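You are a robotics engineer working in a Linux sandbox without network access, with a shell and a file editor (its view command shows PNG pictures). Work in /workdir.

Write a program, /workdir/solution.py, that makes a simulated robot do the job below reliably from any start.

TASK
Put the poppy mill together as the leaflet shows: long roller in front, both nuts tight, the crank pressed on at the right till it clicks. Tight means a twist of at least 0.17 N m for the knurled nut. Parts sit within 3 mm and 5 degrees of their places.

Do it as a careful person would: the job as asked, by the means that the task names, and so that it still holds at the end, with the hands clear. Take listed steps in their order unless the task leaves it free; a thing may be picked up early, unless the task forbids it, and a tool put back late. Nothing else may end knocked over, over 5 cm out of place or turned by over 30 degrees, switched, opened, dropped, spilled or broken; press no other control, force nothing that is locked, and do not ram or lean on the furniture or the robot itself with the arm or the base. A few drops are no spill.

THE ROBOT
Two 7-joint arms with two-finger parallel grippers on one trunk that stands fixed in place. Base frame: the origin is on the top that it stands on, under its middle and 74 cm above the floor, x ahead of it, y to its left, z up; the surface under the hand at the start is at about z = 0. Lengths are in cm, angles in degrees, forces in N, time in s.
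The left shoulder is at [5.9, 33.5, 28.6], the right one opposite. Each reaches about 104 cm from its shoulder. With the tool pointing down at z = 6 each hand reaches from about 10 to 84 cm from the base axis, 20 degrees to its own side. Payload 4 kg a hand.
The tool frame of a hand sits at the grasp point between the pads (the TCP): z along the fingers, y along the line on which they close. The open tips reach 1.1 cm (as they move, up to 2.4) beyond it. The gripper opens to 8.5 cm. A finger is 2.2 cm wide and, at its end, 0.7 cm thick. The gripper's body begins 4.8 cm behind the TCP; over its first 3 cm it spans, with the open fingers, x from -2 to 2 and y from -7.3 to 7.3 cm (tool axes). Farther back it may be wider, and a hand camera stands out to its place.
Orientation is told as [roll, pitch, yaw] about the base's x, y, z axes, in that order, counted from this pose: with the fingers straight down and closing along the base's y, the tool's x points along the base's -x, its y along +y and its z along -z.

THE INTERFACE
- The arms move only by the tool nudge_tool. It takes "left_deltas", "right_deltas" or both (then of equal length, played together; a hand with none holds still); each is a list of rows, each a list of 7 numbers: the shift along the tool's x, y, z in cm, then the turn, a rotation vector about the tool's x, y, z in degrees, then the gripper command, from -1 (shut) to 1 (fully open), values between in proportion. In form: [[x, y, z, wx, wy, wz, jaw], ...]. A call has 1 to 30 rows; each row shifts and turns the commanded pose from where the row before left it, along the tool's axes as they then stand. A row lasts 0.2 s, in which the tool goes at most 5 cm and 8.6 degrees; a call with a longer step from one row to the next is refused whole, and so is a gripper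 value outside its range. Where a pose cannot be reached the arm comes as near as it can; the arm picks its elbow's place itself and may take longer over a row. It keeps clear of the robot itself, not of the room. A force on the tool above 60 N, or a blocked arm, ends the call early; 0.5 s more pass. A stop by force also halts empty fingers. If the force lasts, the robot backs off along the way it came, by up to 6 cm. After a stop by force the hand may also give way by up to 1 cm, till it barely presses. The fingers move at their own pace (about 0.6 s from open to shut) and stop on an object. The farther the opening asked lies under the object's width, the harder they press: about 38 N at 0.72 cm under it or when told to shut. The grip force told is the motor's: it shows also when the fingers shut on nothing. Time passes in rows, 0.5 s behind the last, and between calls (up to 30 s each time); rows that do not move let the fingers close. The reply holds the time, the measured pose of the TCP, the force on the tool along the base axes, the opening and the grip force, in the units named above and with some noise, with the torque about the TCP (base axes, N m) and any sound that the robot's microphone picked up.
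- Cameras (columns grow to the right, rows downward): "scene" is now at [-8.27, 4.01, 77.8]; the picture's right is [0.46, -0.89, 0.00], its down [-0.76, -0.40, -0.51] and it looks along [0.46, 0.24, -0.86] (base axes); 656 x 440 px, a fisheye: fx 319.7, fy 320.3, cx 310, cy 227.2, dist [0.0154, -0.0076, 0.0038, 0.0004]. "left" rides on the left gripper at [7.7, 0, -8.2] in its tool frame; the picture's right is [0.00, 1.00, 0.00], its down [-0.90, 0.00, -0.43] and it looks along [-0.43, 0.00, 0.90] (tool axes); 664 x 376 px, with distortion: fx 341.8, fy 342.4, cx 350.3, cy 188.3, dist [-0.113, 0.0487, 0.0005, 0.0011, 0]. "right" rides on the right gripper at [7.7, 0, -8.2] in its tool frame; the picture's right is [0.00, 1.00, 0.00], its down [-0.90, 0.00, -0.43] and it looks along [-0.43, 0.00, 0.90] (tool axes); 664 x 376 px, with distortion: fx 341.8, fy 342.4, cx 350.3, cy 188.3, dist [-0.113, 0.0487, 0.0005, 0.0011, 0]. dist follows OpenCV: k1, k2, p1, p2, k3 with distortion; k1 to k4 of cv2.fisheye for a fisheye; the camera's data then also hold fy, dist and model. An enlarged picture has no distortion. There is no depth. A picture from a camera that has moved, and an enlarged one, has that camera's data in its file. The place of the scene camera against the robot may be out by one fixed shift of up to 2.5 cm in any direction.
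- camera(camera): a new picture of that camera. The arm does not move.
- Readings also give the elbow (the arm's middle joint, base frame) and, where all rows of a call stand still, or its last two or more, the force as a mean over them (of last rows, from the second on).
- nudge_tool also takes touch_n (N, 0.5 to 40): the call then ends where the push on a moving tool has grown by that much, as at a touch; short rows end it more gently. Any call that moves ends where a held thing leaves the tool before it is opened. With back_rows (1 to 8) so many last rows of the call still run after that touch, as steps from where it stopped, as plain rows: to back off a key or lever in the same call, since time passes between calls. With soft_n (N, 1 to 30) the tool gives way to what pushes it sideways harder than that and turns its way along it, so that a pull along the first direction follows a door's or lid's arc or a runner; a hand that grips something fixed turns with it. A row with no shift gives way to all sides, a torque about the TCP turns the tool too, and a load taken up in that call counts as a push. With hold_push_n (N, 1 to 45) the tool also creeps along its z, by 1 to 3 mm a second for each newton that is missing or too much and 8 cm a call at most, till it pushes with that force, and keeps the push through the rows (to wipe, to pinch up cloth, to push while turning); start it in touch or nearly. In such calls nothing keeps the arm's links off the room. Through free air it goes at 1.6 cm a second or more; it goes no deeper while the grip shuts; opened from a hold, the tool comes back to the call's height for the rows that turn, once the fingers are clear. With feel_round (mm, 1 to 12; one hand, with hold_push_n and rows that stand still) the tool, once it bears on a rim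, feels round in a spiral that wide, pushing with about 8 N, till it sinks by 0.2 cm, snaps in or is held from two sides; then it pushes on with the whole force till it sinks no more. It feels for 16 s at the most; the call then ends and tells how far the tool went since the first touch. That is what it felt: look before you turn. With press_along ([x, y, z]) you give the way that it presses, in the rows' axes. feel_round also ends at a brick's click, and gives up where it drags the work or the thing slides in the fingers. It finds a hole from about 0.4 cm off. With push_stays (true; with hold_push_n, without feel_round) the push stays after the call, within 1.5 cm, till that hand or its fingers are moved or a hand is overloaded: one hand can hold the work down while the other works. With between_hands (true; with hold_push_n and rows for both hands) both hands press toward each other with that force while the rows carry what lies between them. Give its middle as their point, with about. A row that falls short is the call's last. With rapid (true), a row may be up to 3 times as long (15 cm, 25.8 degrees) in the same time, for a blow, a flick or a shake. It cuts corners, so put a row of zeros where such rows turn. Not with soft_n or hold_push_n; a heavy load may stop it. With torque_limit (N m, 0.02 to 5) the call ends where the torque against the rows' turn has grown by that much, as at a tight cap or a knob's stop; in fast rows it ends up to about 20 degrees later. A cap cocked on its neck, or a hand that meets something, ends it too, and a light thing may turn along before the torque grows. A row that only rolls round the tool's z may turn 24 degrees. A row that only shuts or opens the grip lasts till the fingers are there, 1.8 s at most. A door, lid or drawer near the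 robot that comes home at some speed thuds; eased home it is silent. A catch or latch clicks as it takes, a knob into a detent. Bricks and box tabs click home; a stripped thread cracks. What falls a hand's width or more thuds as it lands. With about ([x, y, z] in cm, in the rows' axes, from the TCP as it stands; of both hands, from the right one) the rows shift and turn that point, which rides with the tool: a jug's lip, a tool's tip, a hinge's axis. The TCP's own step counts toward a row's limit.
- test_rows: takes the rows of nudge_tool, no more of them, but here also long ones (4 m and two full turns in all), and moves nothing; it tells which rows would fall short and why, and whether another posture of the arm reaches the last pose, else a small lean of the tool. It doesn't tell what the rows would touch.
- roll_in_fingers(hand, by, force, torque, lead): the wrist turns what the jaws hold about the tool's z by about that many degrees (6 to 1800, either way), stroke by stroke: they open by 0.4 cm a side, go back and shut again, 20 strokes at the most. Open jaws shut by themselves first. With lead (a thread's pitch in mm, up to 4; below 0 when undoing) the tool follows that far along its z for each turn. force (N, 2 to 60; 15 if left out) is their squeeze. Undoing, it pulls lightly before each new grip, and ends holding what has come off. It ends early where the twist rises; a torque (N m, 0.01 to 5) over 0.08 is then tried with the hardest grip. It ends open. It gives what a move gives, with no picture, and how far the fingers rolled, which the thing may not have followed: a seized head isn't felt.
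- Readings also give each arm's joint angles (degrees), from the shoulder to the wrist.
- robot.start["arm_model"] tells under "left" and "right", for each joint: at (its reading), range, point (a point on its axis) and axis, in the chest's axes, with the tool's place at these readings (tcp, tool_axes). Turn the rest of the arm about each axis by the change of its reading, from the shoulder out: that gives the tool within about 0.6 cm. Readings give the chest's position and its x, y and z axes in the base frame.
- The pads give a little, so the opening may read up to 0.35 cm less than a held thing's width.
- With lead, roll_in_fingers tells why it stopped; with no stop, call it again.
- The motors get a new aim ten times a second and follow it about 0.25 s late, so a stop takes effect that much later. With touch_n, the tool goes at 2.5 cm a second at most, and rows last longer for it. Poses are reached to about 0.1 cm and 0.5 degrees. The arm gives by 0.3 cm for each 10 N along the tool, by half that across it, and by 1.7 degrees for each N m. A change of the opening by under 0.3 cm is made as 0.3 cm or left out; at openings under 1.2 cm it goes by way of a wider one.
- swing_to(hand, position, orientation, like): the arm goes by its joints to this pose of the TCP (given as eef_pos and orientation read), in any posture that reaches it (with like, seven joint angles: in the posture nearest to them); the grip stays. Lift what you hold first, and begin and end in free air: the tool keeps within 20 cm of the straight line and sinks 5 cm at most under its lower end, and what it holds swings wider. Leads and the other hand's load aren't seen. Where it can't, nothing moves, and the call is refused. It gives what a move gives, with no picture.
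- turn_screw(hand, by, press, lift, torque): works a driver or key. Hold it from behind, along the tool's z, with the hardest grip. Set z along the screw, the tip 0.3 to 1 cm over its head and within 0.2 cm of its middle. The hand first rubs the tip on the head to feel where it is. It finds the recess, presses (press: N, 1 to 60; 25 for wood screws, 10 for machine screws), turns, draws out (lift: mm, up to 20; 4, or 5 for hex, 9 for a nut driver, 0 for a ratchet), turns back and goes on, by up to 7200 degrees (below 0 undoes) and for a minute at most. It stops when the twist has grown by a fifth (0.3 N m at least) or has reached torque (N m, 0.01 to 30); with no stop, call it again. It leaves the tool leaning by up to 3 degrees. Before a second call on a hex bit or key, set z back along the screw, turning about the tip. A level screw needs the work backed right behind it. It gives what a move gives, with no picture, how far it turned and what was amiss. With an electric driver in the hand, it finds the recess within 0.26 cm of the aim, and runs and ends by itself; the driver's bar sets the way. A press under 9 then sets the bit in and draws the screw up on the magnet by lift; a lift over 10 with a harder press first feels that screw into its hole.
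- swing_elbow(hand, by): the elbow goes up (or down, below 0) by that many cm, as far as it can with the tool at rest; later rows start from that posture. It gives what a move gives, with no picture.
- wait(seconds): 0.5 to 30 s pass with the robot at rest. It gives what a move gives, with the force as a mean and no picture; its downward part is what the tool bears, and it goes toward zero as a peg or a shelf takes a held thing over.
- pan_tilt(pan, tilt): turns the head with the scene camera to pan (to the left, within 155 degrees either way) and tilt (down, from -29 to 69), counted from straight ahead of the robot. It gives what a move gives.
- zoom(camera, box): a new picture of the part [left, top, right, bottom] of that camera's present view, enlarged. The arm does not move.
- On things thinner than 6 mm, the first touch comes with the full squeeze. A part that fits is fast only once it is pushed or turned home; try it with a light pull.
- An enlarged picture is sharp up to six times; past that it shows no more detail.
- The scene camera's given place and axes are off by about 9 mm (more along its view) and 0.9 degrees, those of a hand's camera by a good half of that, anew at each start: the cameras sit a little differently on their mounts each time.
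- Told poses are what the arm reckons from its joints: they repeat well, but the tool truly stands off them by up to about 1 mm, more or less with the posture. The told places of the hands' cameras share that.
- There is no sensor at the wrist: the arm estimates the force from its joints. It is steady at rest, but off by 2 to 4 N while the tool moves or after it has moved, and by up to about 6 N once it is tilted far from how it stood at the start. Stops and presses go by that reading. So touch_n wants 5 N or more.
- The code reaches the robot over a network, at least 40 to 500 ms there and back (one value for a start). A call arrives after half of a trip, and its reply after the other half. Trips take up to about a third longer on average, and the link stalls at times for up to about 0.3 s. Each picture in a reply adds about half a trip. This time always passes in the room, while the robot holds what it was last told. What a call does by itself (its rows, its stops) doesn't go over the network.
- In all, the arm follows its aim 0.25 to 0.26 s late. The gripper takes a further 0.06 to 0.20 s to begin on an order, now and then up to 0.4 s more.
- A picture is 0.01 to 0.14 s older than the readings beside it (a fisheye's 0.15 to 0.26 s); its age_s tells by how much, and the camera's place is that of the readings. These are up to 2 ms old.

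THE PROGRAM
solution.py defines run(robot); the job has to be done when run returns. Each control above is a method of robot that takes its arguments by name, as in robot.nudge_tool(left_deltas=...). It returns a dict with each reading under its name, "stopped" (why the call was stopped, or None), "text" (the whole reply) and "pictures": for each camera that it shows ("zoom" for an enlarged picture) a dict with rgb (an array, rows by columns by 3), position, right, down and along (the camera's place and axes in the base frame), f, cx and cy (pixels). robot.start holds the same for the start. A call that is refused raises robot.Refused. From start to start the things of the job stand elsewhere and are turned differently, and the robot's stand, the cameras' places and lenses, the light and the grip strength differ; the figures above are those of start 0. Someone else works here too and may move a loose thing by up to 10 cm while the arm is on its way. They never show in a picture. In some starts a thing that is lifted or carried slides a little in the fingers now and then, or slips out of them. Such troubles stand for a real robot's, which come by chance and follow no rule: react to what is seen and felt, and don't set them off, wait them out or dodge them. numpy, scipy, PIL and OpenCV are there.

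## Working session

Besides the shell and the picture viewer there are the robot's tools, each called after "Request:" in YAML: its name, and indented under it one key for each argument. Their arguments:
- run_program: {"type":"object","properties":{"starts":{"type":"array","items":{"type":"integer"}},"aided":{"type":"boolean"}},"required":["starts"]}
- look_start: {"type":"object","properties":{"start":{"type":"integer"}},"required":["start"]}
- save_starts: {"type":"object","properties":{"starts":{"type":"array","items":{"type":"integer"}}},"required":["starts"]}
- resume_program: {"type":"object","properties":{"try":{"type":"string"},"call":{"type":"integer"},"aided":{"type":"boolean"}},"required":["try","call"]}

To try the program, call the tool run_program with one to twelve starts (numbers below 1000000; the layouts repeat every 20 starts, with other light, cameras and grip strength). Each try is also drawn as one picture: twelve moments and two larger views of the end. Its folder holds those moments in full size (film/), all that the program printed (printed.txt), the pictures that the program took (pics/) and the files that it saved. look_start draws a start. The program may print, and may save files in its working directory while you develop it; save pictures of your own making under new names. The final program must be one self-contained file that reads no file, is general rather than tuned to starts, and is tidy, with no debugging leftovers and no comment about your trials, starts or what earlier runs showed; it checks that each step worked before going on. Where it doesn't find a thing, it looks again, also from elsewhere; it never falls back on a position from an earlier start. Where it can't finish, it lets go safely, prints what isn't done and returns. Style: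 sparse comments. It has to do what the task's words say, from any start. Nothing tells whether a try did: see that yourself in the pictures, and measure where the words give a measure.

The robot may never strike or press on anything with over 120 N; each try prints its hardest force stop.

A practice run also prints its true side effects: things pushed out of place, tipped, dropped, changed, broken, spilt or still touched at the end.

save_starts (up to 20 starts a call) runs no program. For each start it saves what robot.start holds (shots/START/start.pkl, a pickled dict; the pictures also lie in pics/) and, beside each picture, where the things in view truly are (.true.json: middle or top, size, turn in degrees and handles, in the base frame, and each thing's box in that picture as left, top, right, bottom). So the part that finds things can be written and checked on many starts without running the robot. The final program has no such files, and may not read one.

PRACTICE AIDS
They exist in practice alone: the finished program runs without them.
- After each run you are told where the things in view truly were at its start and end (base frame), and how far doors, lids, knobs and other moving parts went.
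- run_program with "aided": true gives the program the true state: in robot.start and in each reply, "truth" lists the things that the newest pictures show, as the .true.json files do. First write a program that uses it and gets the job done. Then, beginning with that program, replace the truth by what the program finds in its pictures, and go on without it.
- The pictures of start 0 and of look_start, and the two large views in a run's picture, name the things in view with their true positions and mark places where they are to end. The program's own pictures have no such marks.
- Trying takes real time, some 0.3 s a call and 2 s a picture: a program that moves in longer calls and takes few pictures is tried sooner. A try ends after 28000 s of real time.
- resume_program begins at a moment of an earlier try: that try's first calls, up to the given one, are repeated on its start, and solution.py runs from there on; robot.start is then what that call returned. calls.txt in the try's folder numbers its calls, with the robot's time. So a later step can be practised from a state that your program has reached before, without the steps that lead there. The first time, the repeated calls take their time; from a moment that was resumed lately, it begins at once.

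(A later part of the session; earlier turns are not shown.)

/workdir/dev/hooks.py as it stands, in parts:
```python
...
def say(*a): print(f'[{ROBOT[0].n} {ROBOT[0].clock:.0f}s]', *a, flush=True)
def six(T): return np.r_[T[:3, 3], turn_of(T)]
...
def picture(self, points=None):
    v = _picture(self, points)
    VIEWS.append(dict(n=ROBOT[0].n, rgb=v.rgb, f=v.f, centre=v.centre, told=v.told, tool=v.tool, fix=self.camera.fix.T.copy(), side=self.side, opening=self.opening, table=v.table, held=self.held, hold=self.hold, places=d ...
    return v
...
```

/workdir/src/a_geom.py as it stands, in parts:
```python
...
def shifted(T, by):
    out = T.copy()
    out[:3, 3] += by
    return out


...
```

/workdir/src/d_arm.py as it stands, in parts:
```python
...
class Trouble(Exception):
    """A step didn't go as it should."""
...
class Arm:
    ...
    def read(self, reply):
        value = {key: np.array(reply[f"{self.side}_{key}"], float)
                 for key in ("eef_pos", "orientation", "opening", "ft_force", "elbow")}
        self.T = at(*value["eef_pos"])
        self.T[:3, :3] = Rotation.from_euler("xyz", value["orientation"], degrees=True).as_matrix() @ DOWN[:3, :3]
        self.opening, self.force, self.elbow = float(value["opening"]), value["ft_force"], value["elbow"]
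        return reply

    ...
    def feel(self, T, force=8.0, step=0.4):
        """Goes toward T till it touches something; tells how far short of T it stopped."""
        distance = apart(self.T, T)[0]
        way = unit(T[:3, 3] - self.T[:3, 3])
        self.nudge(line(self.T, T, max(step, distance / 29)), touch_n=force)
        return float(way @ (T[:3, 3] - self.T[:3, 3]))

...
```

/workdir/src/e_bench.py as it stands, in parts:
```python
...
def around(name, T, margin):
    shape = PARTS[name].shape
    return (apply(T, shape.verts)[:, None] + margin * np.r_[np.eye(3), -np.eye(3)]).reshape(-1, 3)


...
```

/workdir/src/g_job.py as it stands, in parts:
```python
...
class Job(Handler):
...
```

```bash
cd /workdir; cat src/e_bench.py
```

```text
# ---------------------------------------------------------------- knowing where things are

GRID = np.stack(np.meshgrid(np.arange(-10, 100, 2.0), np.arange(-74, 75, 2.0), [0.0]), -1).reshape(-1, 3)
TABLE = (0, 0, 1, 0)
SURE, HINT = 0.5, 0.15
FINE = (0.3, 0.15, 0.07, 0.04)


def around(name, T, margin):
    shape = PARTS[name].shape
    return (apply(T, shape.verts)[:, None] + margin * np.r_[np.eye(3), -np.eye(3)]).reshape(-1, 3)


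def middle_of(name, T):
    return apply(T, PARTS[name].shape.middle)


class Bench:
    def __init__(self, robot):
        self.robot = robot
        self.arms = [Arm(robot, side) for side in ("left", "right")]
        self.head = Camera("scene", [1.5] * 3 + [0.7] * 3)
        self.trunk = Shape(POST + [lathe(COLUMN, "paper", at(*arm.shoulder[:2])) for arm in self.arms])
        self.places, self.hints, self.fitted, self.walls = {}, {}, [], []
        self.outline, self.bare, self.seen = None, np.zeros(len(GRID), bool), np.zeros(len(GRID), bool)

    def things(self, *skip):
        return [(PARTS[n].shape, T) for n, T in self.places.items() if n not in skip] + [(self.trunk, np.eye(4))]

    def room(self, arm, *skip):
        others = [solid for other in self.arms if arm and other is not arm for solid in other.solids()]
        return Room(self.things(*skip) + others, [TABLE] + self.walls)

    def hiders(self, arm, *skip):
        held = [(PARTS[arm.held].shape, arm.T @ arm.hold)] if arm.held and arm.held not in skip else []
        return self.things(*skip) + held + [(hand_shape(round(arm.opening, 1), 6), arm.T)]

    def inside(self, points):
        """How far the points lie inside the table's edge."""
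        return -np.max(points[:, :2] @ self.outline[:, :2].T + self.outline[:, 2], axis=1)

    # moving about

    def travel(self, arm, goal):
        legs = route(arm, goal, self.room(arm))
        for leg in legs or []:
            arm.follow(leg)
        return legs is not None

    def park(self, arm):
        outward, roll = np.sign(arm.shoulder[1]), np.clip(arm.posture(arm.T)[2], 70, 290)
        for bearing in (45, 25, 5, -15):
            T = arm.pose_for([np.radians(outward * bearing), 28, 72, *-Z, roll])
            if arm.parked or self.inside(T[None, :3, 3])[0] > 14 and self.travel(arm, T):
                arm.parked = True
                return

    def reach(self, arm, goal):
        for other in self.arms:
            if other is not arm:
                self.park(other)
        return self.travel(arm, goal)

    def move(self, arm, goal):
        if not self.reach(arm, goal):
            raise Trouble(f"the {arm.side} arm finds no clear way")

    def rise(self, arm):
        """Lifts a hand out of the head's sight and rolls it away from its stop."""
        tool = arm.T[:3, 2]
        roll = angle_about(tool, np.cross(arm.T[:3, 3] - WRIST * tool - arm.elbow, tool), arm.T[:3, 1])
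        bearing, distance = arm.settings(arm.T)[:2]
        path = line(arm.T, arm.pose_for([bearing, np.clip(distance, 26, 30), 78, *-Z, 70 if roll > 0 else 290]), 4)
        arm.asked = 8.5
        if arm.can_follow(path):
            arm.follow(path)

    def look_at(self, point, distance, arms, roll=None):
        """Brings a hand's camera to where it sees the point; tells which arm, if any."""
        options, room = [], self.room(None)
        for arm, lean, yaw in itertools.product(arms, (0, 20, -20, 40, -40), range(0, 360, 15)):
            lens = rot_z(yaw) @ rot_y(lean) @ DOWN @ arm.mount
            lens[:3, 3] = point - distance * lens[:3, 2]
            T = lens @ inv(arm.mount)
            _, _, its_roll, play = arm.posture(T)
            turn = abs(its_roll - roll) / 30 if roll else abs(its_roll - arm.posture(arm.T)[2]) / 150
            if play > 5:
                options.append((abs(lean) / 20 + turn + 10 / play + apart(arm.T, T)[0] / 50, arm, T, lens[:3, 3]))
        tried = 0
        for _, arm, T, eye in sorted(options, key=lambda option: option[0]):
            near = point + 3 * unit(eye - point)
            blocked = any(shape.hides(apply(inv(P), eye), apply(inv(P), [near]))[0]
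                          for shape, P in self.things() if np.linalg.norm(apply(P, shape.middle) - point) > 2)
            if not blocked and room.whole_gap(arm, T) > 2.5:
                if self.reach(arm, T):
                    return arm
                tried += 1
                if tried == 4:
                    break
        return None

    # finding things

    def head_view(self):
        raw = self.robot.camera(camera="scene")["pictures"]["scene"]
        height, width = raw["rgb"].shape[:2]
        zooms = []
        for down, right in itertools.product((-0.3, 0.13), (-0.5, 0.5, 0)):
            middle = np.array([raw["cx"], raw["cy"]]) + raw["f"] * np.array([right * (0.83 + 0.4 * down), down])
            half = raw["f"] * (0.31 + 0.15 * down)
            corners = np.clip([*(middle - half), *(middle + half)], 0, [width, height] * 2)
            zooms.append(self.robot.zoom(camera="scene", box=[int(v) for v in corners])["pictures"]["zoom"])
        return View(mosaic(raw, zooms), self.head)

    def note_table(self, view, others):
        uv = view.project(GRID)
        green = lookup(cv2.erode(view.chance("table"), np.ones((7, 7))), uv[None])[0] > 0.6
        visible = view.sees(GRID + 0.5 * Z, others)
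        self.bare[visible] = green[visible]
        self.seen |= visible
        if view.camera is self.head and (green & visible).sum() > 50:
            self.outline = ConvexHull(GRID[green & visible, :2]).equations

    def note_wall(self):
        """The wall stands at the table's edge behind the mill."""
        corners = cv2.boxPoints(cv2.minAreaRect(GRID[self.inside(GRID) > -0.1, :2].astype(np.float32)))
        middles = (corners + np.roll(corners, 1, axis=0)) / 2
        normals = unit(middles - corners.mean(0))
        k = np.argmax(normals @ self.places["body"][:2, 0])
        self.walls = [(*-normals[k], 0, normals[k] @ middles[k])]

    def spot(self, view, name, others, every_lie=False, near=None, spread=ON_TABLE):
        """Looks all over a picture for a part that has no place yet."""
        def area(points):
            close = True if near is None else np.linalg.norm(points[:, :2] - near[:2], axis=1) < 14
            return close & (self.inside(points) > -1)

        kind = PARTS[name]
        score, T = find(view, kind, kind.lies if every_lie else kind.lies[:kind.usual], area, others, spread)
        if score > (SURE if name != "leaflet" else HINT):
            self.places[name] = T
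        elif score > HINT and view.camera is self.head:
            self.hints[name] = middle_of(name, T)
        return name in self.places

    def survey(self):
        for arm in self.arms:
            self.rise(arm)
        for pan, tilt in ((0, 62), (35, 55), (-35, 55), (0, 45)):
            self.robot.pan_tilt(pan=pan, tilt=tilt)
            view, arms = self.head_view(), [solid for arm in self.arms for solid in arm.solids()]
            self.note_table(view, arms)
            if self.outline is not None and self.spot(view, "body", self.things() + arms, spread=(1, 1, 1, 0.01, 0.01, 8)):
                break
        else:
            raise Trouble("the mill's body is nowhere to be seen")
        for name in list(PARTS)[1:]:
            self.spot(view, name, self.things() + arms, spread=(1, 1, 1, 0.01, 0.01, 8))
        self.note_wall()
        self.align_head(view, arms, self.calibrate_hands())
        self.hunt([name for name in PARTS if name not in self.places and name != "leaflet"])

    def calibrate_hands(self):
        """Finds the hands' cameras on their mounts from the body and the pads; tells where the body truly is."""
        shape, body = PARTS["body"].shape, None
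        for arm in self.arms:
            terms, pad_terms = [], []
            rolls = (60, 120, 200, 280) if arm.posture(arm.T)[2] < 180 else (300, 240, 160, 80)
            for roll in rolls:
                known = self.places["body"] if body is None else body.T
                if not self.look_at(apply(known, (0, 0, 9)), 27, [arm], roll):
                    continue
                view, hiders = arm.picture(), self.hiders(arm, *self.places)
                if not terms:
                    score, T = find(view, PARTS["body"], [np.eye(4)], lambda p: np.linalg.norm(p - known[:3, 3], axis=1) < 8,
                                    hiders, (1, 1, 1, 1, 1, 8))
                    if score < 0.4:
                        continue
                    guess = Guess(at(*T[:2, 3]) @ rot_z(turn_of(T)[2]), (1, 1, 0.05, 0.01, 0.01, 8))
                    guess.T = T
                pads, sleeves = pad_shapes(arm.opening)
                terms.append((view, shape, guess, False, hiders))
                pad_terms.append((view, pads, Guess(np.eye(4), np.ones(6)), True, [(sleeves, view.tool)]))
                adjust(terms, [guess, arm.camera.fix], (0.5, 0.25, 0.12))
            if len(terms) < 3:
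                raise Trouble(f"the {arm.side} hand's camera doesn't get to see the mill")
            adjust(terms + pad_terms, [guess, arm.camera.fix], (0.1, 0.06, 0.04))
            if min(match(view, shape, guess.T, hiders)[0] for view, _, _, _, hiders in terms) < 0.45:
                raise Trouble(f"the {arm.side} hand's views of the mill don't agree")
            body = guess
        return at(*body.T[:2, 3]) @ rot_z(turn_of(body.T)[2])

    def align_head(self, view, arms, body):
        """Corrects the head's camera, and what it has shown, by the body's true place."""
        change = body @ inv(self.places["body"])
        self.head.fix.T = inv(view.told) @ change @ view.T
        self.places = {name: change @ T for name, T in self.places.items()}
        guesses = {name: Guess(T, ON_TABLE) for name, T in self.places.items()}
        for name, guess in guesses.items():
            guess.prior[2, 3] -= min((guess.T[2, 3] - lie[2, 3] for lie in PARTS[name].lies[:PARTS[name].usual]
                                      if np.allclose(lie[2, :3], guess.T[2, :3], atol=0.1)), key=abs)
        terms = [(view, PARTS[n].shape, guess, False, self.things(n) + arms) for n, guess in guesses.items()]
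        adjust(terms, [term[2] for term in terms[1:]] + [self.head.fix], (0.5, 0.3, 0.2, 0.12))
        self.places = {name: guess.T for name, guess in guesses.items()}
        self.seen[:], self.bare[:] = False, False
        self.note_table(view, self.things() + arms)
        self.note_wall()

    def hunt(self, names, every_lie=False):
        """Looks with the hands' cameras where the head's can't see."""
        open_to_view = ~self.seen | ~self.bare
        open_to_view &= (self.inside(GRID) > 2) & (GRID[:, 0] > 4)
        for shape, T in self.things():
            open_to_view &= cKDTree(apply(T, shape.cloud[shape.cloud[:, 2] < 27])[:, :2]).query(GRID[:, :2])[0] > 1.5
        worth = open_to_view * np.exp(-np.linalg.norm(GRID - self.places["body"][:3, 3], axis=1) / 25)
        groups = cKDTree(GRID).query_ball_point(GRID, 7)
        for _ in range(16):
            missing = [name for name in names if name not in self.places]
            hinted = [name for name in missing if name in self.hints]
            if not missing or not hinted and not worth.any():
                break
            best = np.argmax([worth[group].sum() * (worth[k] > 0) for k, group in enumerate(groups)])
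            point = self.hints.pop(hinted[0]) if hinted else GRID[best] + Z
            worth[np.linalg.norm(GRID - point, axis=1) < 3] = 0
            arm = self.look_at(point, 30, self.arms)
            if not arm:
                worth[groups[best]] *= 0.2
                continue
            view = arm.picture()
            worth[view.sees(GRID + Z, self.hiders(arm))] *= 0.05
            self.note_table(view, self.hiders(arm))
            for name in missing:
                self.spot(view, name, self.hiders(arm), every_lie)

    def find_again(self, name):
        self.places.pop(name, None)
        for arm in self.arms:
            self.park(arm)
        view, arms = self.head_view(), [solid for arm in self.arms for solid in arm.solids()]
        for other, T in list(self.places.items()):
            score, share = match(view, PARTS[other].shape, T, self.things(other) + arms)
            if other not in self.fitted + ["body", "leaflet"] and share > 0.6 and score < 0.3:
                del self.places[other]
        lost = [other for other in PARTS if other not in self.places and other != "leaflet"]
        for other in lost:
            self.spot(view, other, self.things() + arms, True)
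        self.seen[:] = False
        self.note_table(view, self.things() + arms)
        self.hunt(lost, True)

    def inspect(self, arm, name):
        """Makes sure of a part's place from close by, and looks round it if it has gone."""
        T, shape, hiders = self.places[name], PARTS[name].shape, self.hiders(arm, name)
        view = arm.picture(around(name, T, 1.5))
        guess = Guess(T, (1, 1, 0.1, 0.3, 0.3, 8))
        adjust([(view, shape, guess, False, hiders)], [guess], (0.5,) + FINE)
        score, share = match(view, shape, guess.T, hiders)
        if score > 0.62 and share > 0.3:
            self.places[name] = guess.T
            return
        del self.places[name]
        if not self.spot(arm.picture(), name, hiders, True, middle_of(name, T)):
            raise Trouble(f"the {name} isn't where it was")
```

```bash
cd /workdir; cat src/f_handle.py src/g_job.py dev/mk.sh dev/hooks.py dev/main.py dev/env.py
```

```text
# ---------------------------------------------------------------- taking and placing

BACK = 8.0
Way = collections.namedtuple("Way", "cost poses")
Plan = collections.namedtuple("Plan", "arm grip width opening poses")


def strain(arm, T):
    """How awkward tool poses are, and the hand's roll in them."""
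    _, wrist, roll, play = arm.posture(T)
    cost = tilt_of(T) / 20 + 8 / np.maximum(play, 1) + np.linalg.norm(wrist - arm.shoulder, axis=-1) / 60
    return np.where((play > 1) & (tilt_of(T) < 92), cost, np.inf), roll


def squeeze_cost(gap):
    return np.inf if gap < 0.1 else 4 * max(0, 0.7 - gap)


class Handler(Bench):
    def pick_cost(self, arm, name, grip, width, room, own):
        """What it costs to close in on a grip, and how wide to open for it."""
        T = self.places[name] @ grip
        if box_gap(apply(inv(T), own), hand_boxes(min(width + 0.5, 8.5))) < 0.05:
            return np.inf, 0
        lifted = shifted(T, 3 * Z)
        if min(room.arm_gap(arm, T), room.arm_gap(arm, T @ at(z=-BACK))) < 1 or room.hand_gap(lifted, width) < 0.1:
            return np.inf, 0
        best = (np.inf, 0)
        for extra in (2.2, 1.5, 0.9):
            opening = min(width + extra, 8.5)
            cost = (2.2 - extra) / 2
            for back in (0, 1.5, 3, 5, BACK):
                if cost < best[0]:
                    P = T @ at(z=-back)
                    near = 2 * box_gap(apply(inv(P), own), hand_boxes(opening))
                    cost = max(cost, squeeze_cost(min(room.hand_gap(P, opening), near + 0.05)))
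            best = min(best, (cost, opening))
        return best

    def place_cost(self, arm, poses, width, room):
        path = [poses[0]] + [T for A, B in zip(poses, poses[1:]) for T in line(A, B)]
        if min(room.arm_gap(arm, T) for T in poses) < 1:
            return np.inf
        checks = [(poses[-1] @ at(z=-back), min(width + 0.6, 8.5)) for back in (0, 1.5, 3, 5)] + [(T, width) for T in path]
        gap = FAR
        for T, opening in checks:
            if gap >= 0.1:
                gap = min(gap, room.hand_gap(T, opening))
        return squeeze_cost(gap) / 2

    def choose(self, name, ways, upright=False, ignore=()):
        """The best arm, grip and way for a part. A way is a list of the part's poses that ends at its place."""
        kind, here = PARTS[name], self.places[name]
        grips = np.array([grip for grip, _, _ in kind.grips])
        pick_room, place_room = self.room(None, name), self.room(None, name, *ignore)
        clutter = Room([(PARTS[n].shape, T) for n, T in self.places.items()
                        if n not in (name, "body", *self.fitted, *ignore)] + [(self.trunk, np.eye(4))], self.walls)
        ways = [way for way in ways if self.way_gap(name, way.poses, clutter) > 0.4]
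        if not ways:
            return None
        ends = np.array([[[way.poses[k] @ S for k in (0, -1)] for S in kind.alike] for way in ways])
        options = []
        for a, arm in enumerate(self.arms):
            start, roll = strain(arm, here @ grips)
            start = np.maximum(start, strain(arm, here @ grips @ at(z=-BACK))[0]) + [cost for _, _, cost in kind.grips]
            start += np.where(tilt_of(here @ grips) < 70, 0, np.inf) + self.spurned[name, arm.side]
            usable = np.flatnonzero(np.isfinite(start))
            tools = ends[:, :, :, None] @ grips[usable]
            finish, end_roll = strain(arm, tools)
            total = finish.max(2) + np.abs(end_roll[:, :, 1] - roll[usable]) / 200 + start[usable]
            total += np.array([way.cost for way in ways])[:, None, None]
            if upright:
                total[tilt_of(tools[:, :, 1]) > 3] = np.inf
            options += [(total[w, s, g], a, w, s, usable[g]) for w, s, g in np.argwhere(np.isfinite(total))]
        own, picks, puts, best = apply(here, kind.shape.cloud), {}, {}, (np.inf, None)
        for cost, a, w, s, g in sorted(options):
            if cost >= best[0] - 0.2 or len(puts) > 1500:
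                break
            arm, (grip, width, _) = self.arms[a], kind.grips[g]
            if (a, g) not in picks:
                picks[a, g] = self.pick_cost(arm, name, grip, width, pick_room, own)
            if cost + picks[a, g][0] >= best[0]:
                continue
            poses = [T @ kind.alike[s] for T in ways[w].poses]
            key = (a, w, (np.round(poses[-1] @ grip, 2) + 0.0).tobytes())
            if key not in puts:
                puts[key] = self.place_cost(arm, [T @ grip for T in poses], width, place_room)
            if cost + picks[a, g][0] + puts[key] < best[0]:
                best = (cost + picks[a, g][0] + puts[key], Plan(arm, grip, width, picks[a, g][1], poses))
        return best[1]

    def way_gap(self, name, poses, room):
        path = [poses[0]] + [T for A, B in zip(poses, poses[1:]) for T in line(A, B)]
        return min(room.gap(apply(T, PARTS[name].shape.cloud[::2])) for T in path)

    def take(self, name, plan):
        """Picks a part up; tells whether it lay as the plan had it."""
        arm, expected = plan.arm, self.places[name]
        arm.asked = plan.opening
        if not self.reach(arm, expected @ plan.grip @ at(z=-BACK)):
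            self.spurned[name, arm.side] += 1.5
            return False
        self.inspect(arm, name)
        distance, angle = apart(expected, self.places[name])
        if distance > 0.6 or angle > 8:
            return False
        T = self.places[name] @ plan.grip
        if not arm.can_follow(line(arm.T, T) + line(T, shifted(T, 3 * Z))):
            self.spurned[name, arm.side] += 1.5
            return False
        arm.go(T @ at(z=-4.5))
        if arm.feel(T, 10) > 0.25:
            raise Trouble(f"the fingers met something on their way to the {name}")
        arm.set_jaws(SHUT)
        if not -0.45 < arm.opening - plan.width < 0.35:
            arm.set_jaws(plan.opening)
            raise Trouble(f"the fingers didn't close on the {name}")
        arm.held, arm.hold = name, inv(plan.grip)
        del self.places[name]
        arm.go(shifted(T, 3 * Z), 0.7)
        return True

    def sight(self, arm, anchor, focus):
        """Measures in one picture how the part sits in the hand and where the anchor is; tells the latter."""
        name, shape = arm.held, PARTS[arm.held].shape
        view = arm.picture(np.vstack([around(name, arm.T @ arm.hold, 0.8), focus + 2.5 * np.r_[np.eye(3), -np.eye(3)]]))
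        hiders, hold = self.hiders(arm, name), Guess(arm.hold, (0.3, 0.06, 0.3, 1, 5, 1))
        adjust([(view, shape, hold, True, hiders)], [hold], FINE)
        if match(view, shape, arm.T @ hold.T, hiders)[0] < 0.4:
            raise Trouble(f"the {name} doesn't sit in the fingers as it was taken")
        arm.hold = hold.T
        base = Guess(self.places[anchor], (0.07, 0.07, 0.04, 0.05, 0.05, 0.15))
        adjust([(view, PARTS[anchor].shape, base, False, self.hiders(arm, anchor))], [base], FINE[1:])
        match(view, PARTS[anchor].shape, base.T, self.hiders(arm, anchor))
        return base.T

    def let_go(self, arm, width):
        name, room = arm.held, self.room(arm)
        opening = next((min(width + extra, 8.5) for extra in (2, 1.2)
                        if min(room.hand_gap(arm.T @ at(z=-back), min(width + extra, 8.5)) for back in (0, 2, 4)) > 0.25),
                       min(width + 0.7, 8.5))
        self.places[name] = arm.T @ arm.hold
        arm.held = None
        arm.set_jaws(opening)
        self.withdraw(arm)

    def withdraw(self, arm):
        room, T = self.room(arm), arm.T
        for back in np.arange(1, 17):
            further = arm.T @ at(z=-back)
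            if arm.posture(further)[3] < 0 or back > 3 and room.whole_gap(arm, further) < 0.1:
                break
            T = further
            if back >= 6 and room.whole_gap(arm, T) > 2.3:
                break
        arm.go(T, 1.2)

    def check(self, arm, name, anchor):
        """Measures a part that was just put down; tells its pose against the anchor."""
        T, hiders = self.places[name], self.hiders(arm, name)
        view = arm.picture(around(name, T, 3))
        part, base = Guess(T, (0.3, 0.3, 0.3, 3, 3, 3)), Guess(self.places[anchor], (0.07, 0.07, 0.04, 0.05, 0.05, 0.15))
        adjust([(view, PARTS[name].shape, part, False, hiders), (view, PARTS[anchor].shape, base, False, self.hiders(arm, anchor))],
               [part, base], FINE)
        if match(view, PARTS[name].shape, part.T, hiders)[0] < 0.35:
            raise Trouble(f"the {name} isn't to be seen where it was put")
        self.places[name] = self.places[anchor] @ inv(base.T) @ part.T
        return inv(base.T) @ part.T


# ---------------------------------------------------------------- the leaflet's steps

def scuttle_ways():
    return [Way(lift / 8, [at(-13.3, 0, FLOOR + lift), at(-2, 0, FLOOR + lift), at(-2, 0, FLOOR + 0.25), at(-0.4, 0, FLOOR + 0.25),
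                           at(-0.4, 0, FLOOR)]) for lift in (0.8, 2.2, 3.7)]


def lowered(place, height, short_by=(0,)):
    return [Way(2.5 * gap, [shifted(place, height * Z), shifted(place, gap * Z)]) for gap in short_by]


def crank_ways():
    return [Way(abs(swing) / 60, [at(-SLOT_X, -y, AXLE_Z) @ rot_y(90 + swing) @ rot_x(90) for y in (AXLE_END + 1.2, CRANK_SEAT)])
            for swing in range(-90, 91, 15)]


Step = collections.namedtuple("Step", "names anchor ways")
STEPS = [
    Step(["scuttle"], "body", scuttle_ways()),
    Step(["long roller"], "body", lowered(at(-SLOT_X, 0, AXLE_Z), 5.2)),
    Step(["short roller"], "body", lowered(at(SLOT_X, 0, AXLE_Z), 5.2, (0, 0.3, 0.6, 1, 1.5, 2, 2.6))),
    *[Step(["keeper 1", "keeper 2"], "body", lowered(at(0, y, WALL_TOP - KEEPER_LEG), 3)) for y in (STUD_Y, -STUD_Y)],
    *[Step(["nut 1", "nut 2"], "body", lowered(at(0, y, STUD_TOP - 0.1), 1.2)) for y in (STUD_Y, -STUD_Y)],
    Step(["crank"], "body", crank_ways()),
    Step(["hopper"], "body", lowered(at(z=LEDGE_Z), 4.5)),
    Step(["cover"], "hopper", lowered(at(z=HOPPER_TOP - COVER_LIP), 4)),
]


class Job(Handler):
    def __init__(self, robot):
        super().__init__(robot)
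        self.spurned = collections.defaultdict(float)

    def fit(self, step):
        name = next(n for n in step.names if n not in self.fitted)
        for _ in range(5):
            anchor = self.places[step.anchor]
            ways = [Way(way.cost, [anchor @ T for T in way.poses]) for way in step.ways]
            plan = self.choose(name, ways, upright="nut" in name)
            if plan is None:
                raise Trouble(f"no grip for the {name}")
            if self.take(name, plan):
                break
        else:
            raise Trouble(f"can't take the {name}")
        arm, poses = plan.arm, [inv(anchor) @ T for T in plan.poses]
        self.move(arm, anchor @ poses[0] @ inv(arm.hold))
        anchor = self.sight(arm, step.anchor, apply(anchor @ poses[1], (0, 0, 0)))
        tools = [anchor @ T @ inv(arm.hold) for T in poses]
        arm.go(tools[0])
        if "nut" in name:
            self.screw_on(arm, tools)
        elif name == "crank":
            self.press_on(arm, tools)
        else:
            for T in tools[1:-1]:
                if arm.feel(T) > 0.3:
                    raise Trouble(f"the {name} catches on its way in")
            if arm.feel(shifted(tools[-1], -0.1 * Z)) > 0.3:
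                raise Trouble(f"the {name} doesn't go down")
        self.let_go(arm, plan.width)
        found = self.check(arm, name, step.anchor)
        say('CHECK', name, six(found), 'aimed', six(poses[-1]))
        self.fitted.append(name)
#!/bin/bash
# usage: mk.sh UPTO [RESUME] [extra file]
cd /workdir
(cat src/*.py dev/hooks.py; echo "UPTO, RESUME = ${1:-None}, '${2}'"; cat dev/main.py $3) > solution.py
python3 -c "import ast;ast.parse(open('solution.py').read())"


# ================= development hooks
import pickle, time, os
np.set_printoptions(precision=2, suppress=True, linewidth=200)
class Counting:
    def __init__(s, robot, n=0): s._r, s.n, s.start, s.Refused, s.clock = robot, n, robot.start, robot.Refused, 0; s.last=None
    def __getattr__(s, k):
        f = getattr(s._r, k)
        def call(**kw):
            s.n += 1
            r = f(**kw)
            s.clock = r.get('clock', s.clock); s.last = r
            if 'truth' in r: s.truth = r['truth']
            if k not in ('zoom', 'camera', 'test_rows'):
                LOG.append((s.n, k, {a: b for a, b in kw.items() if 'deltas' not in a}, r['text']))
                if r.get('stopped') or 'sound' in r['text'] or 'hear' in r['text']: say('   >', k, r.get('stopped'), [l for l in r['text'].split('\n') if 'sound' in l or 'hear' in l])
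            return r
        return call
LOG, VIEWS, ROBOT = [], [], [None]
def say(*a): print(f'[{ROBOT[0].n} {ROBOT[0].clock:.0f}s]', *a, flush=True)
def six(T): return np.r_[T[:3, 3], turn_of(T)]
def overlay(view, objs, hiders=()):
    im = np.ascontiguousarray(view.rgb[:, :, ::-1]).copy()
    for k, (sh, T) in enumerate(objs):
        P, _ = view.edge_spots(sh, T, list(hiders), sh.radius / 40)
        for u in view.project(apply(T, P)): im[int(round(u[1])), int(round(u[0]))] = (255, 255, 0)
    return im if view.tool is None else np.ascontiguousarray(im[::-1, ::-1])
_match = match
def match(view, shape, T, others):
    r = _match(view, shape, T, others)
    name = [n for n, k in KINDS.items() if k.shape is shape][0]
    import inspect as _i
    who = _i.stack()[1].function
    if who != 'find':
        say('  match', who, name, np.round(r, 2))
        if view.tool is not None:
            cv2.imwrite(f'o{ROBOT[0].n:03d}_{name.replace(" ", "_")}.jpg', overlay(view, [(shape, T)], others))
    return r
_find = find
def find(view, kind, lies, area, others, spread=ON_TABLE):
    r = _find(view, kind, lies, area, others, spread)
    name = [n for n, k in KINDS.items() if k is kind][0]
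    say('  find', view.camera.name, name, round(r[0], 2), None if r[1] is None else six(r[1]))
    if r[1] is not None and view.tool is not None: cv2.imwrite(f'o{ROBOT[0].n:03d}_find_{name.replace(" ", "_")}.jpg', overlay(view, [(kind.shape, r[1])], others))
    return r
_picture = Arm.picture
def picture(self, points=None):
    v = _picture(self, points)
    VIEWS.append(dict(n=ROBOT[0].n, rgb=v.rgb, f=v.f, centre=v.centre, told=v.told, tool=v.tool, fix=self.camera.fix.T.copy(), side=self.side, opening=self.opening, table=v.table, held=self.held, hold=self.hold, places=dict(JOB[0].places)))
    return v
Arm.picture = picture
JOB = [None]
def finish_logs():
    with open('log.txt', 'w') as f:
        for n, k, kw, t in LOG: f.write(f'--- {n} {k} {kw}\n{t}\n')
    for v in VIEWS: v['rgb'] = cv2.imencode('.png', v['rgb'])[1]
    pickle.dump(VIEWS, open('views.pkl', 'wb'))


def _wrap(cls, name, before=None, after=None):
    f = getattr(cls, name)
    def g(self, *a, **k):
        t0 = time.process_time()
        if before: before(self, *a, **k)
        r = f(self, *a, **k)
        if after: after(self, r, time.process_time() - t0, *a, **k)
        return r
    setattr(cls, name, g)
def _plan(self, p, dt, name, *a, **k):
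    if p is None: say('choose', name, 'NONE', k, f'{dt:.1f}s'); return
    A, B = self.places[name] @ p.grip, p.poses[-1] @ p.grip
    say('choose', name, p.arm.side, 'w', p.width, 'open', p.opening, 'pick', A[:3, 3], f'tilt {tilt_of(A):.0f} roll {p.arm.posture(A)[2]:.0f} play {p.arm.posture(A)[3]:.0f}',
        'put', B[:3, 3], f'tilt {tilt_of(B):.0f} roll {p.arm.posture(B)[2]:.0f} play {p.arm.posture(B)[3]:.0f}', f'{dt:.1f}s')
_wrap(Handler, 'choose', after=_plan)
_wrap(Arm, 'feel', after=lambda s, r, dt, T, *a, **k: say('  feel short', round(r, 2), 'err', six(inv(T) @ s.T), 'F', s.force))
_wrap(Arm, 'set_jaws', after=lambda s, r, dt, o: say('  jaws', o, s.opening, 'F', s.force))
_wrap(Handler, 'sight', before=lambda s, arm, *a: setattr(s, '_h', arm.hold), after=lambda s, r, dt, arm, anchor, *a: say('  sight hold', (arm.hold - s._h)[:3, 3], turn_of(arm.hold @ inv(s._h)), 'anchor', six(inv(s.places[anchor]) @ r)))
_wrap(Bench, 'inspect', before=lambda s, arm, n: setattr(s, '_p', s.places[n]), after=lambda s, r, dt, arm, n: say('  inspect', n, six(s.places[n]), 'moved', np.round(apart(s._p, s.places[n]), 2)))
_wrap(Bench, 'travel', after=lambda s, r, dt, arm, goal: say('  travel', arm.side, r, goal[:3, 3], 'err', six(inv(goal) @ arm.T), 'elbow off', round(float(np.linalg.norm(arm.elbow - arm.posture(arm.T)[0]))), f'{dt:.1f}s'))
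def snapshot(job):
    arms = [{k: v for k, v in a.__dict__.items() if k != 'robot'} for a in job.arms]
    flat = lambda c: dict(T=c.fix.T, table=c.table)
    for a in arms: a['camera'] = flat(a['camera'])
    d = {k: v for k, v in job.__dict__.items() if k not in ('robot', 'arms', 'head', 'trunk') and k[0] != '_'}
    pickle.dump((d, arms, flat(job.head)), open(f'state{ROBOT[0].n}.pkl', 'wb'))
def restore(robot, path):
    d, arms, head = pickle.load(open(path, 'rb'))
    start0 = pickle.load(open(os.path.dirname(path) + '/start.pkl', 'rb'))
    now, robot.start = robot.start, start0
    job = Job(robot); job.__dict__.update(d); pickle.dump(start0, open('start.pkl', 'wb'))
    job.head.fix.T, job.head.table = head['T'], head['table']
    for a, s in zip(job.arms, arms):
        c = s.pop('camera'); a.__dict__.update(s); a.camera.fix.T, a.camera.table = c['T'], c['table']
    return job
def run(robot):
    ROBOT[0] = robot = Counting(robot, int(RESUME.split('state')[-1][:-4]) if RESUME else 0)
    try:
        if RESUME: job = JOB[0] = restore(robot, '/workdir/runs/' + RESUME)
        else:
            pickle.dump(dict(robot.start), open('start.pkl', 'wb'))
            job = JOB[0] = Job(robot); job.survey()
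        for step in STEPS[len(job.fitted):UPTO]:
            snapshot(job); say('==== STEP', step.names)
            job.fit(step)
        snapshot(job); say('END')
    except Trouble as e: say('TROUBLE', e)
    finally: finish_logs()
import sys,glob,pickle,json,time
sys.path.insert(0,'/workdir/dev')
from mont import mont
for _f in sorted(glob.glob('/workdir/src/[a-z]_*.py')): exec(compile(open(_f).read(),_f,'exec'))
np.set_printoptions(precision=2,suppress=True,linewidth=200)
def draw(view,objs,im=None,col=(255,255,0),step=.1):
    if im is None: im=np.ascontiguousarray(view.rgb[:,:,::-1]).copy()
    for k,(sh,T) in enumerate(objs):
        P,_=view.edge_spots(sh,T,objs[:k]+objs[k+1:],step)
        for u in view.project(apply(T,P)): im[int(round(u[1])),int(round(u[0]))]=col
    return im
def yaw(T): return np.degrees(np.arctan2(T[1,0],T[0,0]))
def views(run):
    out=[]
    for d in pickle.load(open(f'/workdir/runs/{run}/views.pkl','rb')):
        cam=Camera(d['side'],[.5]*6); cam.fix.T=d['fix']; cam.table=d['table']; T=d['told']
        v=View(dict(rgb=cv2.imdecode(d['rgb'],1),f=d['f'],cx=d['centre'][0],cy=d['centre'][1],position=T[:3,3],right=T[:3,0],down=T[:3,1],along=T[:3,2]),cam,d['tool'])
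        v.d=d; out.append(v)
    return {v.d['n']:v for v in out}
def six(T): return np.r_[T[:3,3],turn_of(T)]
def big(view,objs,box=None,k=3,step=.05,hiders=()):
    im=cv2.resize(np.ascontiguousarray(view.rgb[:,:,::-1]),None,fx=k,fy=k,interpolation=cv2.INTER_CUBIC)
    for sh,T in objs:
        P,_=view.edge_spots(sh,T,list(hiders),step)
        for u in (view.project(apply(T,P))+.5)*k-.5: im[int(round(u[1])),int(round(u[0]))]=(255,255,0)
    im=im[::-1,::-1]
    if box: im=im[box[1]*k:box[3]*k,box[0]*k:box[2]*k]
    return np.ascontiguousarray(im)
```

```bash
cd /workdir; ls runs/013_start0 | head -80; tail -40 runs/013_start0/printed.txt; tail -30 runs/013_start0/log.txt | cut -c1-700
```

```text
calls.txt
film
film.png
log.txt
o017_find_body.jpg
o026_body.jpg
o031_find_body.jpg
o040_body.jpg
o043_scuttle.jpg
o051_body.jpg
o051_scuttle.jpg
o059_scuttle.jpg
o065_long_roller.jpg
o075_body.jpg
o075_long_roller.jpg
o080_long_roller.jpg
o085_short_roller.jpg
o095_body.jpg
o095_short_roller.jpg
o100_short_roller.jpg
o105_keeper.jpg
o115_body.jpg
o115_keeper.jpg
o120_keeper.jpg
o126_keeper.jpg
pics
printed.txt
solution.py
start.pkl
state100.pkl
state120.pkl
state40.pkl
state59.pkl
state80.pkl
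views.pkl
[80 121s] ==== STEP ['short roller']
[80 121s] choose short roller left w 3.6 open 5.800000000000001 pick [ 15.6  -13.45   4.57] tilt 0 roll 161 play 31 put [42.51  0.01 12.12] tilt 30 roll 242 play 26 1.6s
[84 127s]   travel left True [ 15.6  -13.45  12.57] err [ 0.06  0.02 -0.01 -0.3   0.2  -0.16] elbow off 5 0.0s
[85 127s]   match inspect short roller [0.88 0.91]
[85 127s]   inspect short roller [ 15.59 -13.53   2.69  -0.02  -0.    31.04] moved [0.12 0.8 ]
[88 132s]   feel short -0.05 err [ 0.05  0.02  0.05  0.2   0.08 -0.36] F [-2.2  0.9  0.3]
[89 133s]   jaws 0.0 3.57 F [-2.7  0.5  0.5]
[94 141s]   travel left True [42.51  0.01 16.32] err [ 0.03 -0.06  0.03  0.   -0.33 -0.03] elbow off 8 0.1s
[95 141s]   match sight short roller [0.72 0.84]
[95 141s]   match sight body [0.87 0.59]
[95 141s]   sight hold [-0.07 -0.   -0.02] [ 0.03 -0.02  0.36] anchor [ 0.02 -0.03 -0.01 -0.   -0.05 -0.03]
[97 144s]   feel short -0.05 err [-0.02  0.01  0.06 -0.02 -0.08 -0.14] F [-2.7  0.6 -2.8]
[98 146s]   jaws 5.6 5.56 F [-3.2  0.3 -0.3]
[100 147s]   match check short roller [0.88 0.42]
[100 147s] CHECK short roller [ 1.97 -0.18  9.77 -2.01 29.65  0.6 ] aimed [ 1.86  0.   10.57  0.   30.   -0.  ]
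[100 147s] ==== STEP ['keeper 1', 'keeper 2']
[100 147s] choose keeper 1 left w 2.4 open 4.6 pick [39.69 41.06  4.69] tilt 0 roll 218 play 16 put [39.76  5.71 14.82] tilt 0 roll 141 play 42 0.1s
[104 153s]   travel left True [39.69 41.06 12.69] err [ 0.04  0.07  0.04  0.   -0.2   0.07] elbow off 2 0.1s
[105 153s]   match inspect keeper [0.81 1.  ]
[105 153s]   inspect keeper 1 [ 39.6   40.83  -0.01  -0.04  -0.01 155.44] moved [0.25 0.18]
[108 157s]   feel short 0.04 err [ 0.    0.03 -0.04  0.09  0.18  0.14] F [-3.   1.9 -1.2]
[109 158s]   jaws 0.0 2.39 F [-3.1  1.8 -0.6]
[114 165s]   travel left True [39.76  5.71 17.82] err [-0.   -0.   -0.02  0.2  -0.1  -0.16] elbow off 2 0.1s
[115 165s]   match sight keeper [0.7  0.86]
[115 165s]   match sight body [0.8  0.14]
[115 165s]   sight hold [-0.06 -0.    0.09] [ 0.06 -0.81  0.17] anchor [-0.02 -0.04 -0.02  0.01 -0.   -0.  ]
[117 168s]   feel short 0.09 err [ 0.02 -0.04 -0.09 -0.24 -0.01  0.01] F [-1.4  0.6  1.6]
[118 169s]   jaws 4.4 4.41 F [-1.3  1.2  0.1]
[120 171s]   match check keeper [0.71 0.96]
[120 171s] CHECK keeper 1 [   0.02    5.71   10.23    0.71    0.24 -179.93] aimed [  0.     5.7   10.13   0.     0.   180.  ]
[120 171s] ==== STEP ['keeper 1', 'keeper 2']
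[120 171s] choose keeper 2 right w 2.4 open 4.6 pick [29.95 18.49  4.69] tilt 0 roll 149 play 43 put [39.75 -5.69 14.82] tilt 0 roll 219 play 42 0.1s
[122 176s]   travel left True [25.8  52.8  41.05] err [ 0.07  0.21 -0.09 -0.3   0.1   0.32] elbow off 3 0.0s
[125 183s]   travel right True [29.95 18.49 12.69] err [-0.06 -0.01 -0.01  0.2   0.1   0.  ] elbow off 4 0.1s
[126 183s]   match inspect keeper [0.88 1.  ]
[126 183s]   inspect keeper 2 [29.97 18.47 -0.03  0.03 -0.03 96.41] moved [0.05 0.04]
[129 187s]   feel short -0.05 err [ 0.03  0.07  0.05  0.   -0.23 -0.29] F [-1.3  0.7 -0.8]
[130 188s]   jaws 0.0 2.39 F [-1.1  0.5 -0.7]
[131 190s]    > nudge_tool stopped in row 5 (right hand): the held thing left the tool; the commanded pose is now the measured one []
[131 190s] TROUBLE the right arm was held up: stopped in row 5 (right hand): the held thing left the tool; the commanded pose is now the measured one
right_finger_force: 37.3
right_joint angles: [58.0, 51.5, -12.9, 78.2, 12.9, 51.8, 22.0]
right_elbow: [23.9, -5.49, 54.91]
right joints allow a turn about the tool's z of: [240.0, -180.0]
chest position: [-0.0, 0.0, 28.58]
chest axes: [[1.0, 0.0, 0.0], [0.0, 1.0, 0.0], [0.0, 0.0, 1.0]]
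head pan, tilt: [0.0, 62.1]
--- 131 nudge_tool {}
clock: 189.9
left_eef_pos: [26.0, 52.85, 41.13]
left_orientation: [0.3, 0.1, -95.8]
left_ft_force: [-1.4, -1.2, 1.8]
left_moment: [0.06, -0.31, -0.01]
left_opening: 4.37
left_finger_force: 0.0
left_joint angles: [-14.2, -6.1, 27.1, 92.5, 2.7, 92.6, -42.9]
left_elbow: [1.8, 32.61, 70.5]
right_eef_pos: [29.99, 18.49, 7.68]
right_orientation: [0.1, 0.4, -83.3]
right_ft_force: [2.1, -0.8, -0.8]
right_moment: [-0.01, 0.26, -0.12]
right_opening: 0.0
right_finger_force: 27.0
right_joint angles: [57.5, 48.7, -13.8, 77.6, 12.5, 54.8, 22.8]
right_elbow: [23.39, -6.71, 56.5]
right joints allow a turn about the tool's z of: [240.0, -180.0]
chest position: [-0.0, 0.0, 28.58]
chest axes: [[1.0, 0.0, 0.0], [0.0, 1.0, 0.0], [0.0, 0.0, 1.0]]
head pan, tilt: [0.0, 62.1]
stopped in row 5 (right hand): the held thing left the tool; the commanded pose is now the measured one
```

View /workdir/start0/pics/000_scene.png

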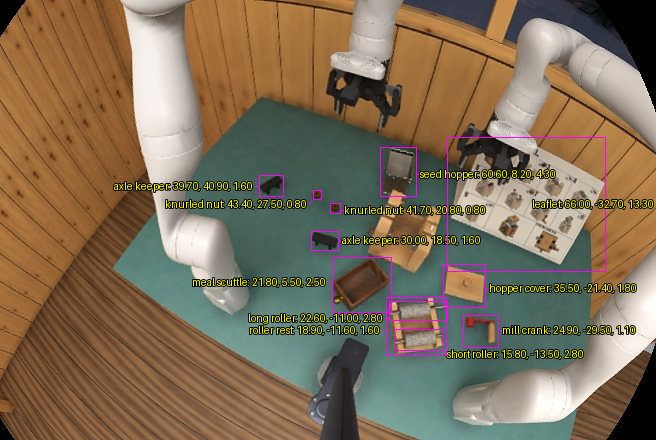

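```bash
cd /workdir; cat > dev/x1.py <<'EOF'

def screw_on(self, arm, tools):
    short = arm.feel(shifted(tools[-1], -0.6 * Z), 6, 0.1)
    say('nut bottom at', (arm.T @ arm.hold)[2, 3], 'hold', arm.hold[:3, 3])
    v = arm.picture(around(arm.held, arm.T @ arm.hold, 2))
    for k in range(4):
        r = arm.read(self.robot.roll_in_fingers(hand=arm.side, by=720, force=15, torque=0.25, lead=1.0))
        say(r['text'].split('head pan')[1], {k: v for k, v in r.items() if not k.startswith(('left', 'right', 'text', 'pict', 'chest', 'head'))})
        say('tool', six(arm.T), arm.opening, arm.force)
        v = arm.picture(around(arm.held, arm.T @ arm.hold, 2))
        if r['stopped'] or 'twist' in r['text']: break
    raise Trouble('stop')
Job.screw_on = screw_on
EOF
dev/mk.sh 6 013_start0/state120.pkl dev/x1.py; tail -3 runs/013_start0/calls.txt; sed -n 118,122p runs/013_start0/calls.txt | cut -c1-200
```

```text
129 187.0 s nudge_tool
130 188.2 s nudge_tool
131 189.9 s nudge_tool
118 168.9 s nudge_tool
119 170.8 s nudge_tool
120 170.9 s zoom
121 171.2 s test_rows
122 175.9 s nudge_tool
```

Request:
resume_program:
  try: "013_start0"
  call: 120

```text
start 0: the program ran to its end; ended at 226 s after 34 calls; force stops 0; side effects: none; picture: runs/014_start0/film.png
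truly, at the start (base frame, cm): meal scuttle middle [21.8, 5.5, 2.5], turned -119.0 degrees; long roller middle [22.6, -11.0, 2.8], turned 31.0 degrees; short roller middle [15.8, -13.5, 2.8], turned 31.0 degrees; axle keeper middle [39.7, 40.9, 1.6], turned 66.0 degrees; axle keeper middle [30.0, 18.5, 1.6], turned 6.0 degrees; seed hopper middle [60.6, 8.2, 4.3], turned 101.0 degrees; hopper cover middle [35.5, -21.4, 1.8], turned -171.0 degrees; knurled nut middle [41.7, 20.8, 0.8], turned -78.0 degrees; knurled nut middle [43.4, 27.5, 0.8], turned 173.0 degrees; mill crank middle [24.9, -29.5, 1.1], turned -75.0 degrees; leaflet middle [66.0, -32.7, 13.3], turned -87.0 degrees; roller rest middle [18.9, -11.6, 1.6], turned -59.0 degrees
truly, at the end (base frame, cm): meal scuttle middle [38.3, 0.0, 3.7], turned -90.0 degrees; long roller middle [37.9, -1.5, 9.6], turned 0.0 degrees; short roller middle [41.6, 0.0, 9.6], turned 0.0 degrees; axle keeper middle [39.8, 5.7, 11.8], turned 90.0 degrees; axle keeper middle [39.7, -5.8, 11.8], turned -90.0 degrees; seed hopper middle [60.6, 8.2, 4.3], turned 101.0 degrees; hopper cover middle [35.5, -21.4, 1.8], turned -171.0 degrees; knurled nut middle [41.7, 20.8, 0.8], turned -78.0 degrees; knurled nut middle [40.6, 10.9, 1.2], turned 158.0 degrees; mill crank middle [24.9, -29.5, 1.1], turned -75.0 degrees; roller rest middle [18.7, -11.7, 1.6], turned -59.0 degrees
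[120 0s] ==== STEP ['keeper 1', 'keeper 2']
[120 0s] choose keeper 2 right w 2.4 open 4.6 pick [29.95 18.49  4.69] tilt 0 roll 149 play 43 put [39.75 -5.69 14.82] tilt 0 roll 219 play 42 0.2s
[122 175s]   travel left True [25.8  52.8  41.05] err [ 0.08  0.09 -0.03 -0.2  -0.    0.12] elbow off 3 0.1s
[125 184s]   travel right True [29.95 18.49 12.69] err [-0.01 -0.1  -0.09  0.1   0.3  -0.2 ] elbow off 4 0.1s
[126 184s]   match inspect keeper [0.9 1. ]
[126 184s]   inspect keeper 2 [29.96 18.47 -0.01 -0.01  0.   96.43] moved [0.03 0.03]
[129 188s]   feel short -0.14 err [-0.04  0.05  0.14  0.11 -0.29  0.33] F [-0.3  0.6 -1.9]
[130 189s]   jaws 0.0 2.39 F [ 0.   1.3 -1.8]
[135 198s]   travel right True [39.75 -5.69 17.82] err [-0.07 -0.07 -0.02 -0.1   0.2  -0.06] elbow off 1 0.1s
[136 198s]   match sight keeper [0.63 0.91]
[136 198s]   match sight body [0.76 0.19]
[136 198s]   sight hold [ 0.12 -0.02  0.56] [-0.12 -0.37 -0.01] anchor [ 0.   -0.03 -0.    0.01  0.    0.03]
[138 201s]   feel short 0.22 err [ 0.09 -0.05 -0.22 -0.23 -0.16 -0.05] F [ 0.4 -2.4  4.6]
[139 203s]   jaws 4.4 4.41 F [-0.5 -2.2 -0.1]
[141 204s]   match check keeper [0.75 0.96]
[141 204s] CHECK keeper 2 [-0.01 -5.76 10.19  0.23 -0.25  0.01] aimed [ 0.   -5.7  10.13  0.    0.    0.  ]
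[141 204s] ==== STEP ['nut 1', 'nut 2']
[141 204s] choose nut 1 left w 2.45 open 4.65 pick [43.41 27.61  2.79] tilt 0 roll 262 play 16 put [39.76  5.71 16.74] tilt 0 roll 261 play 45 0.3s
[143 209s]   travel right True [ 25.8  -52.8   41.05] err [-0.08  0.02  0.03  0.2  -0.3   0.08] elbow off 5 0.0s
[145 214s]   travel left True [43.41 27.61 10.79] err [-0.06  0.03  0.09  0.2  -0.4   0.62] elbow off 2 0.1s
[146 214s]   match inspect nut [0.73 1.  ]
[146 214s]   inspect nut 1 [43.33 27.49  0.07  0.06 -0.01 -2.26] moved [0.17 1.77]
[149 219s]   feel short 0.09 err [ 0.04 -0.06 -0.09 -0.41 -0.24  0.04] F [-3.4 -0.8  1. ]
[150 220s]   jaws 0.0 2.48 F [-3.6 -0.9  1.4]
[154 226s]    > nudge_tool stopped in row 5 (left hand): the held thing left the tool; the commanded pose is now the measured one ['heard: thud']
[154 226s] TROUBLE the left arm was held up: stopped in row 5 (left hand): the held thing left the tool; the commanded pose is now the measured one
```

```bash
cd /workdir; dev/mk.sh 6 014_start0/state141.pkl dev/x1.py; cat runs/014_start0/calls.txt | tail -16
```

```text
139 202.8 s nudge_tool
140 204.3 s nudge_tool
141 204.4 s zoom
142 204.9 s test_rows
143 209.0 s nudge_tool
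144 209.1 s test_rows
145 214.4 s nudge_tool
146 214.5 s zoom
147 214.7 s test_rows
148 215.6 s nudge_tool
149 218.6 s nudge_tool
150 220.2 s nudge_tool
151 221.8 s nudge_tool
152 221.9 s test_rows
153 224.2 s nudge_tool
154 225.5 s nudge_tool
```

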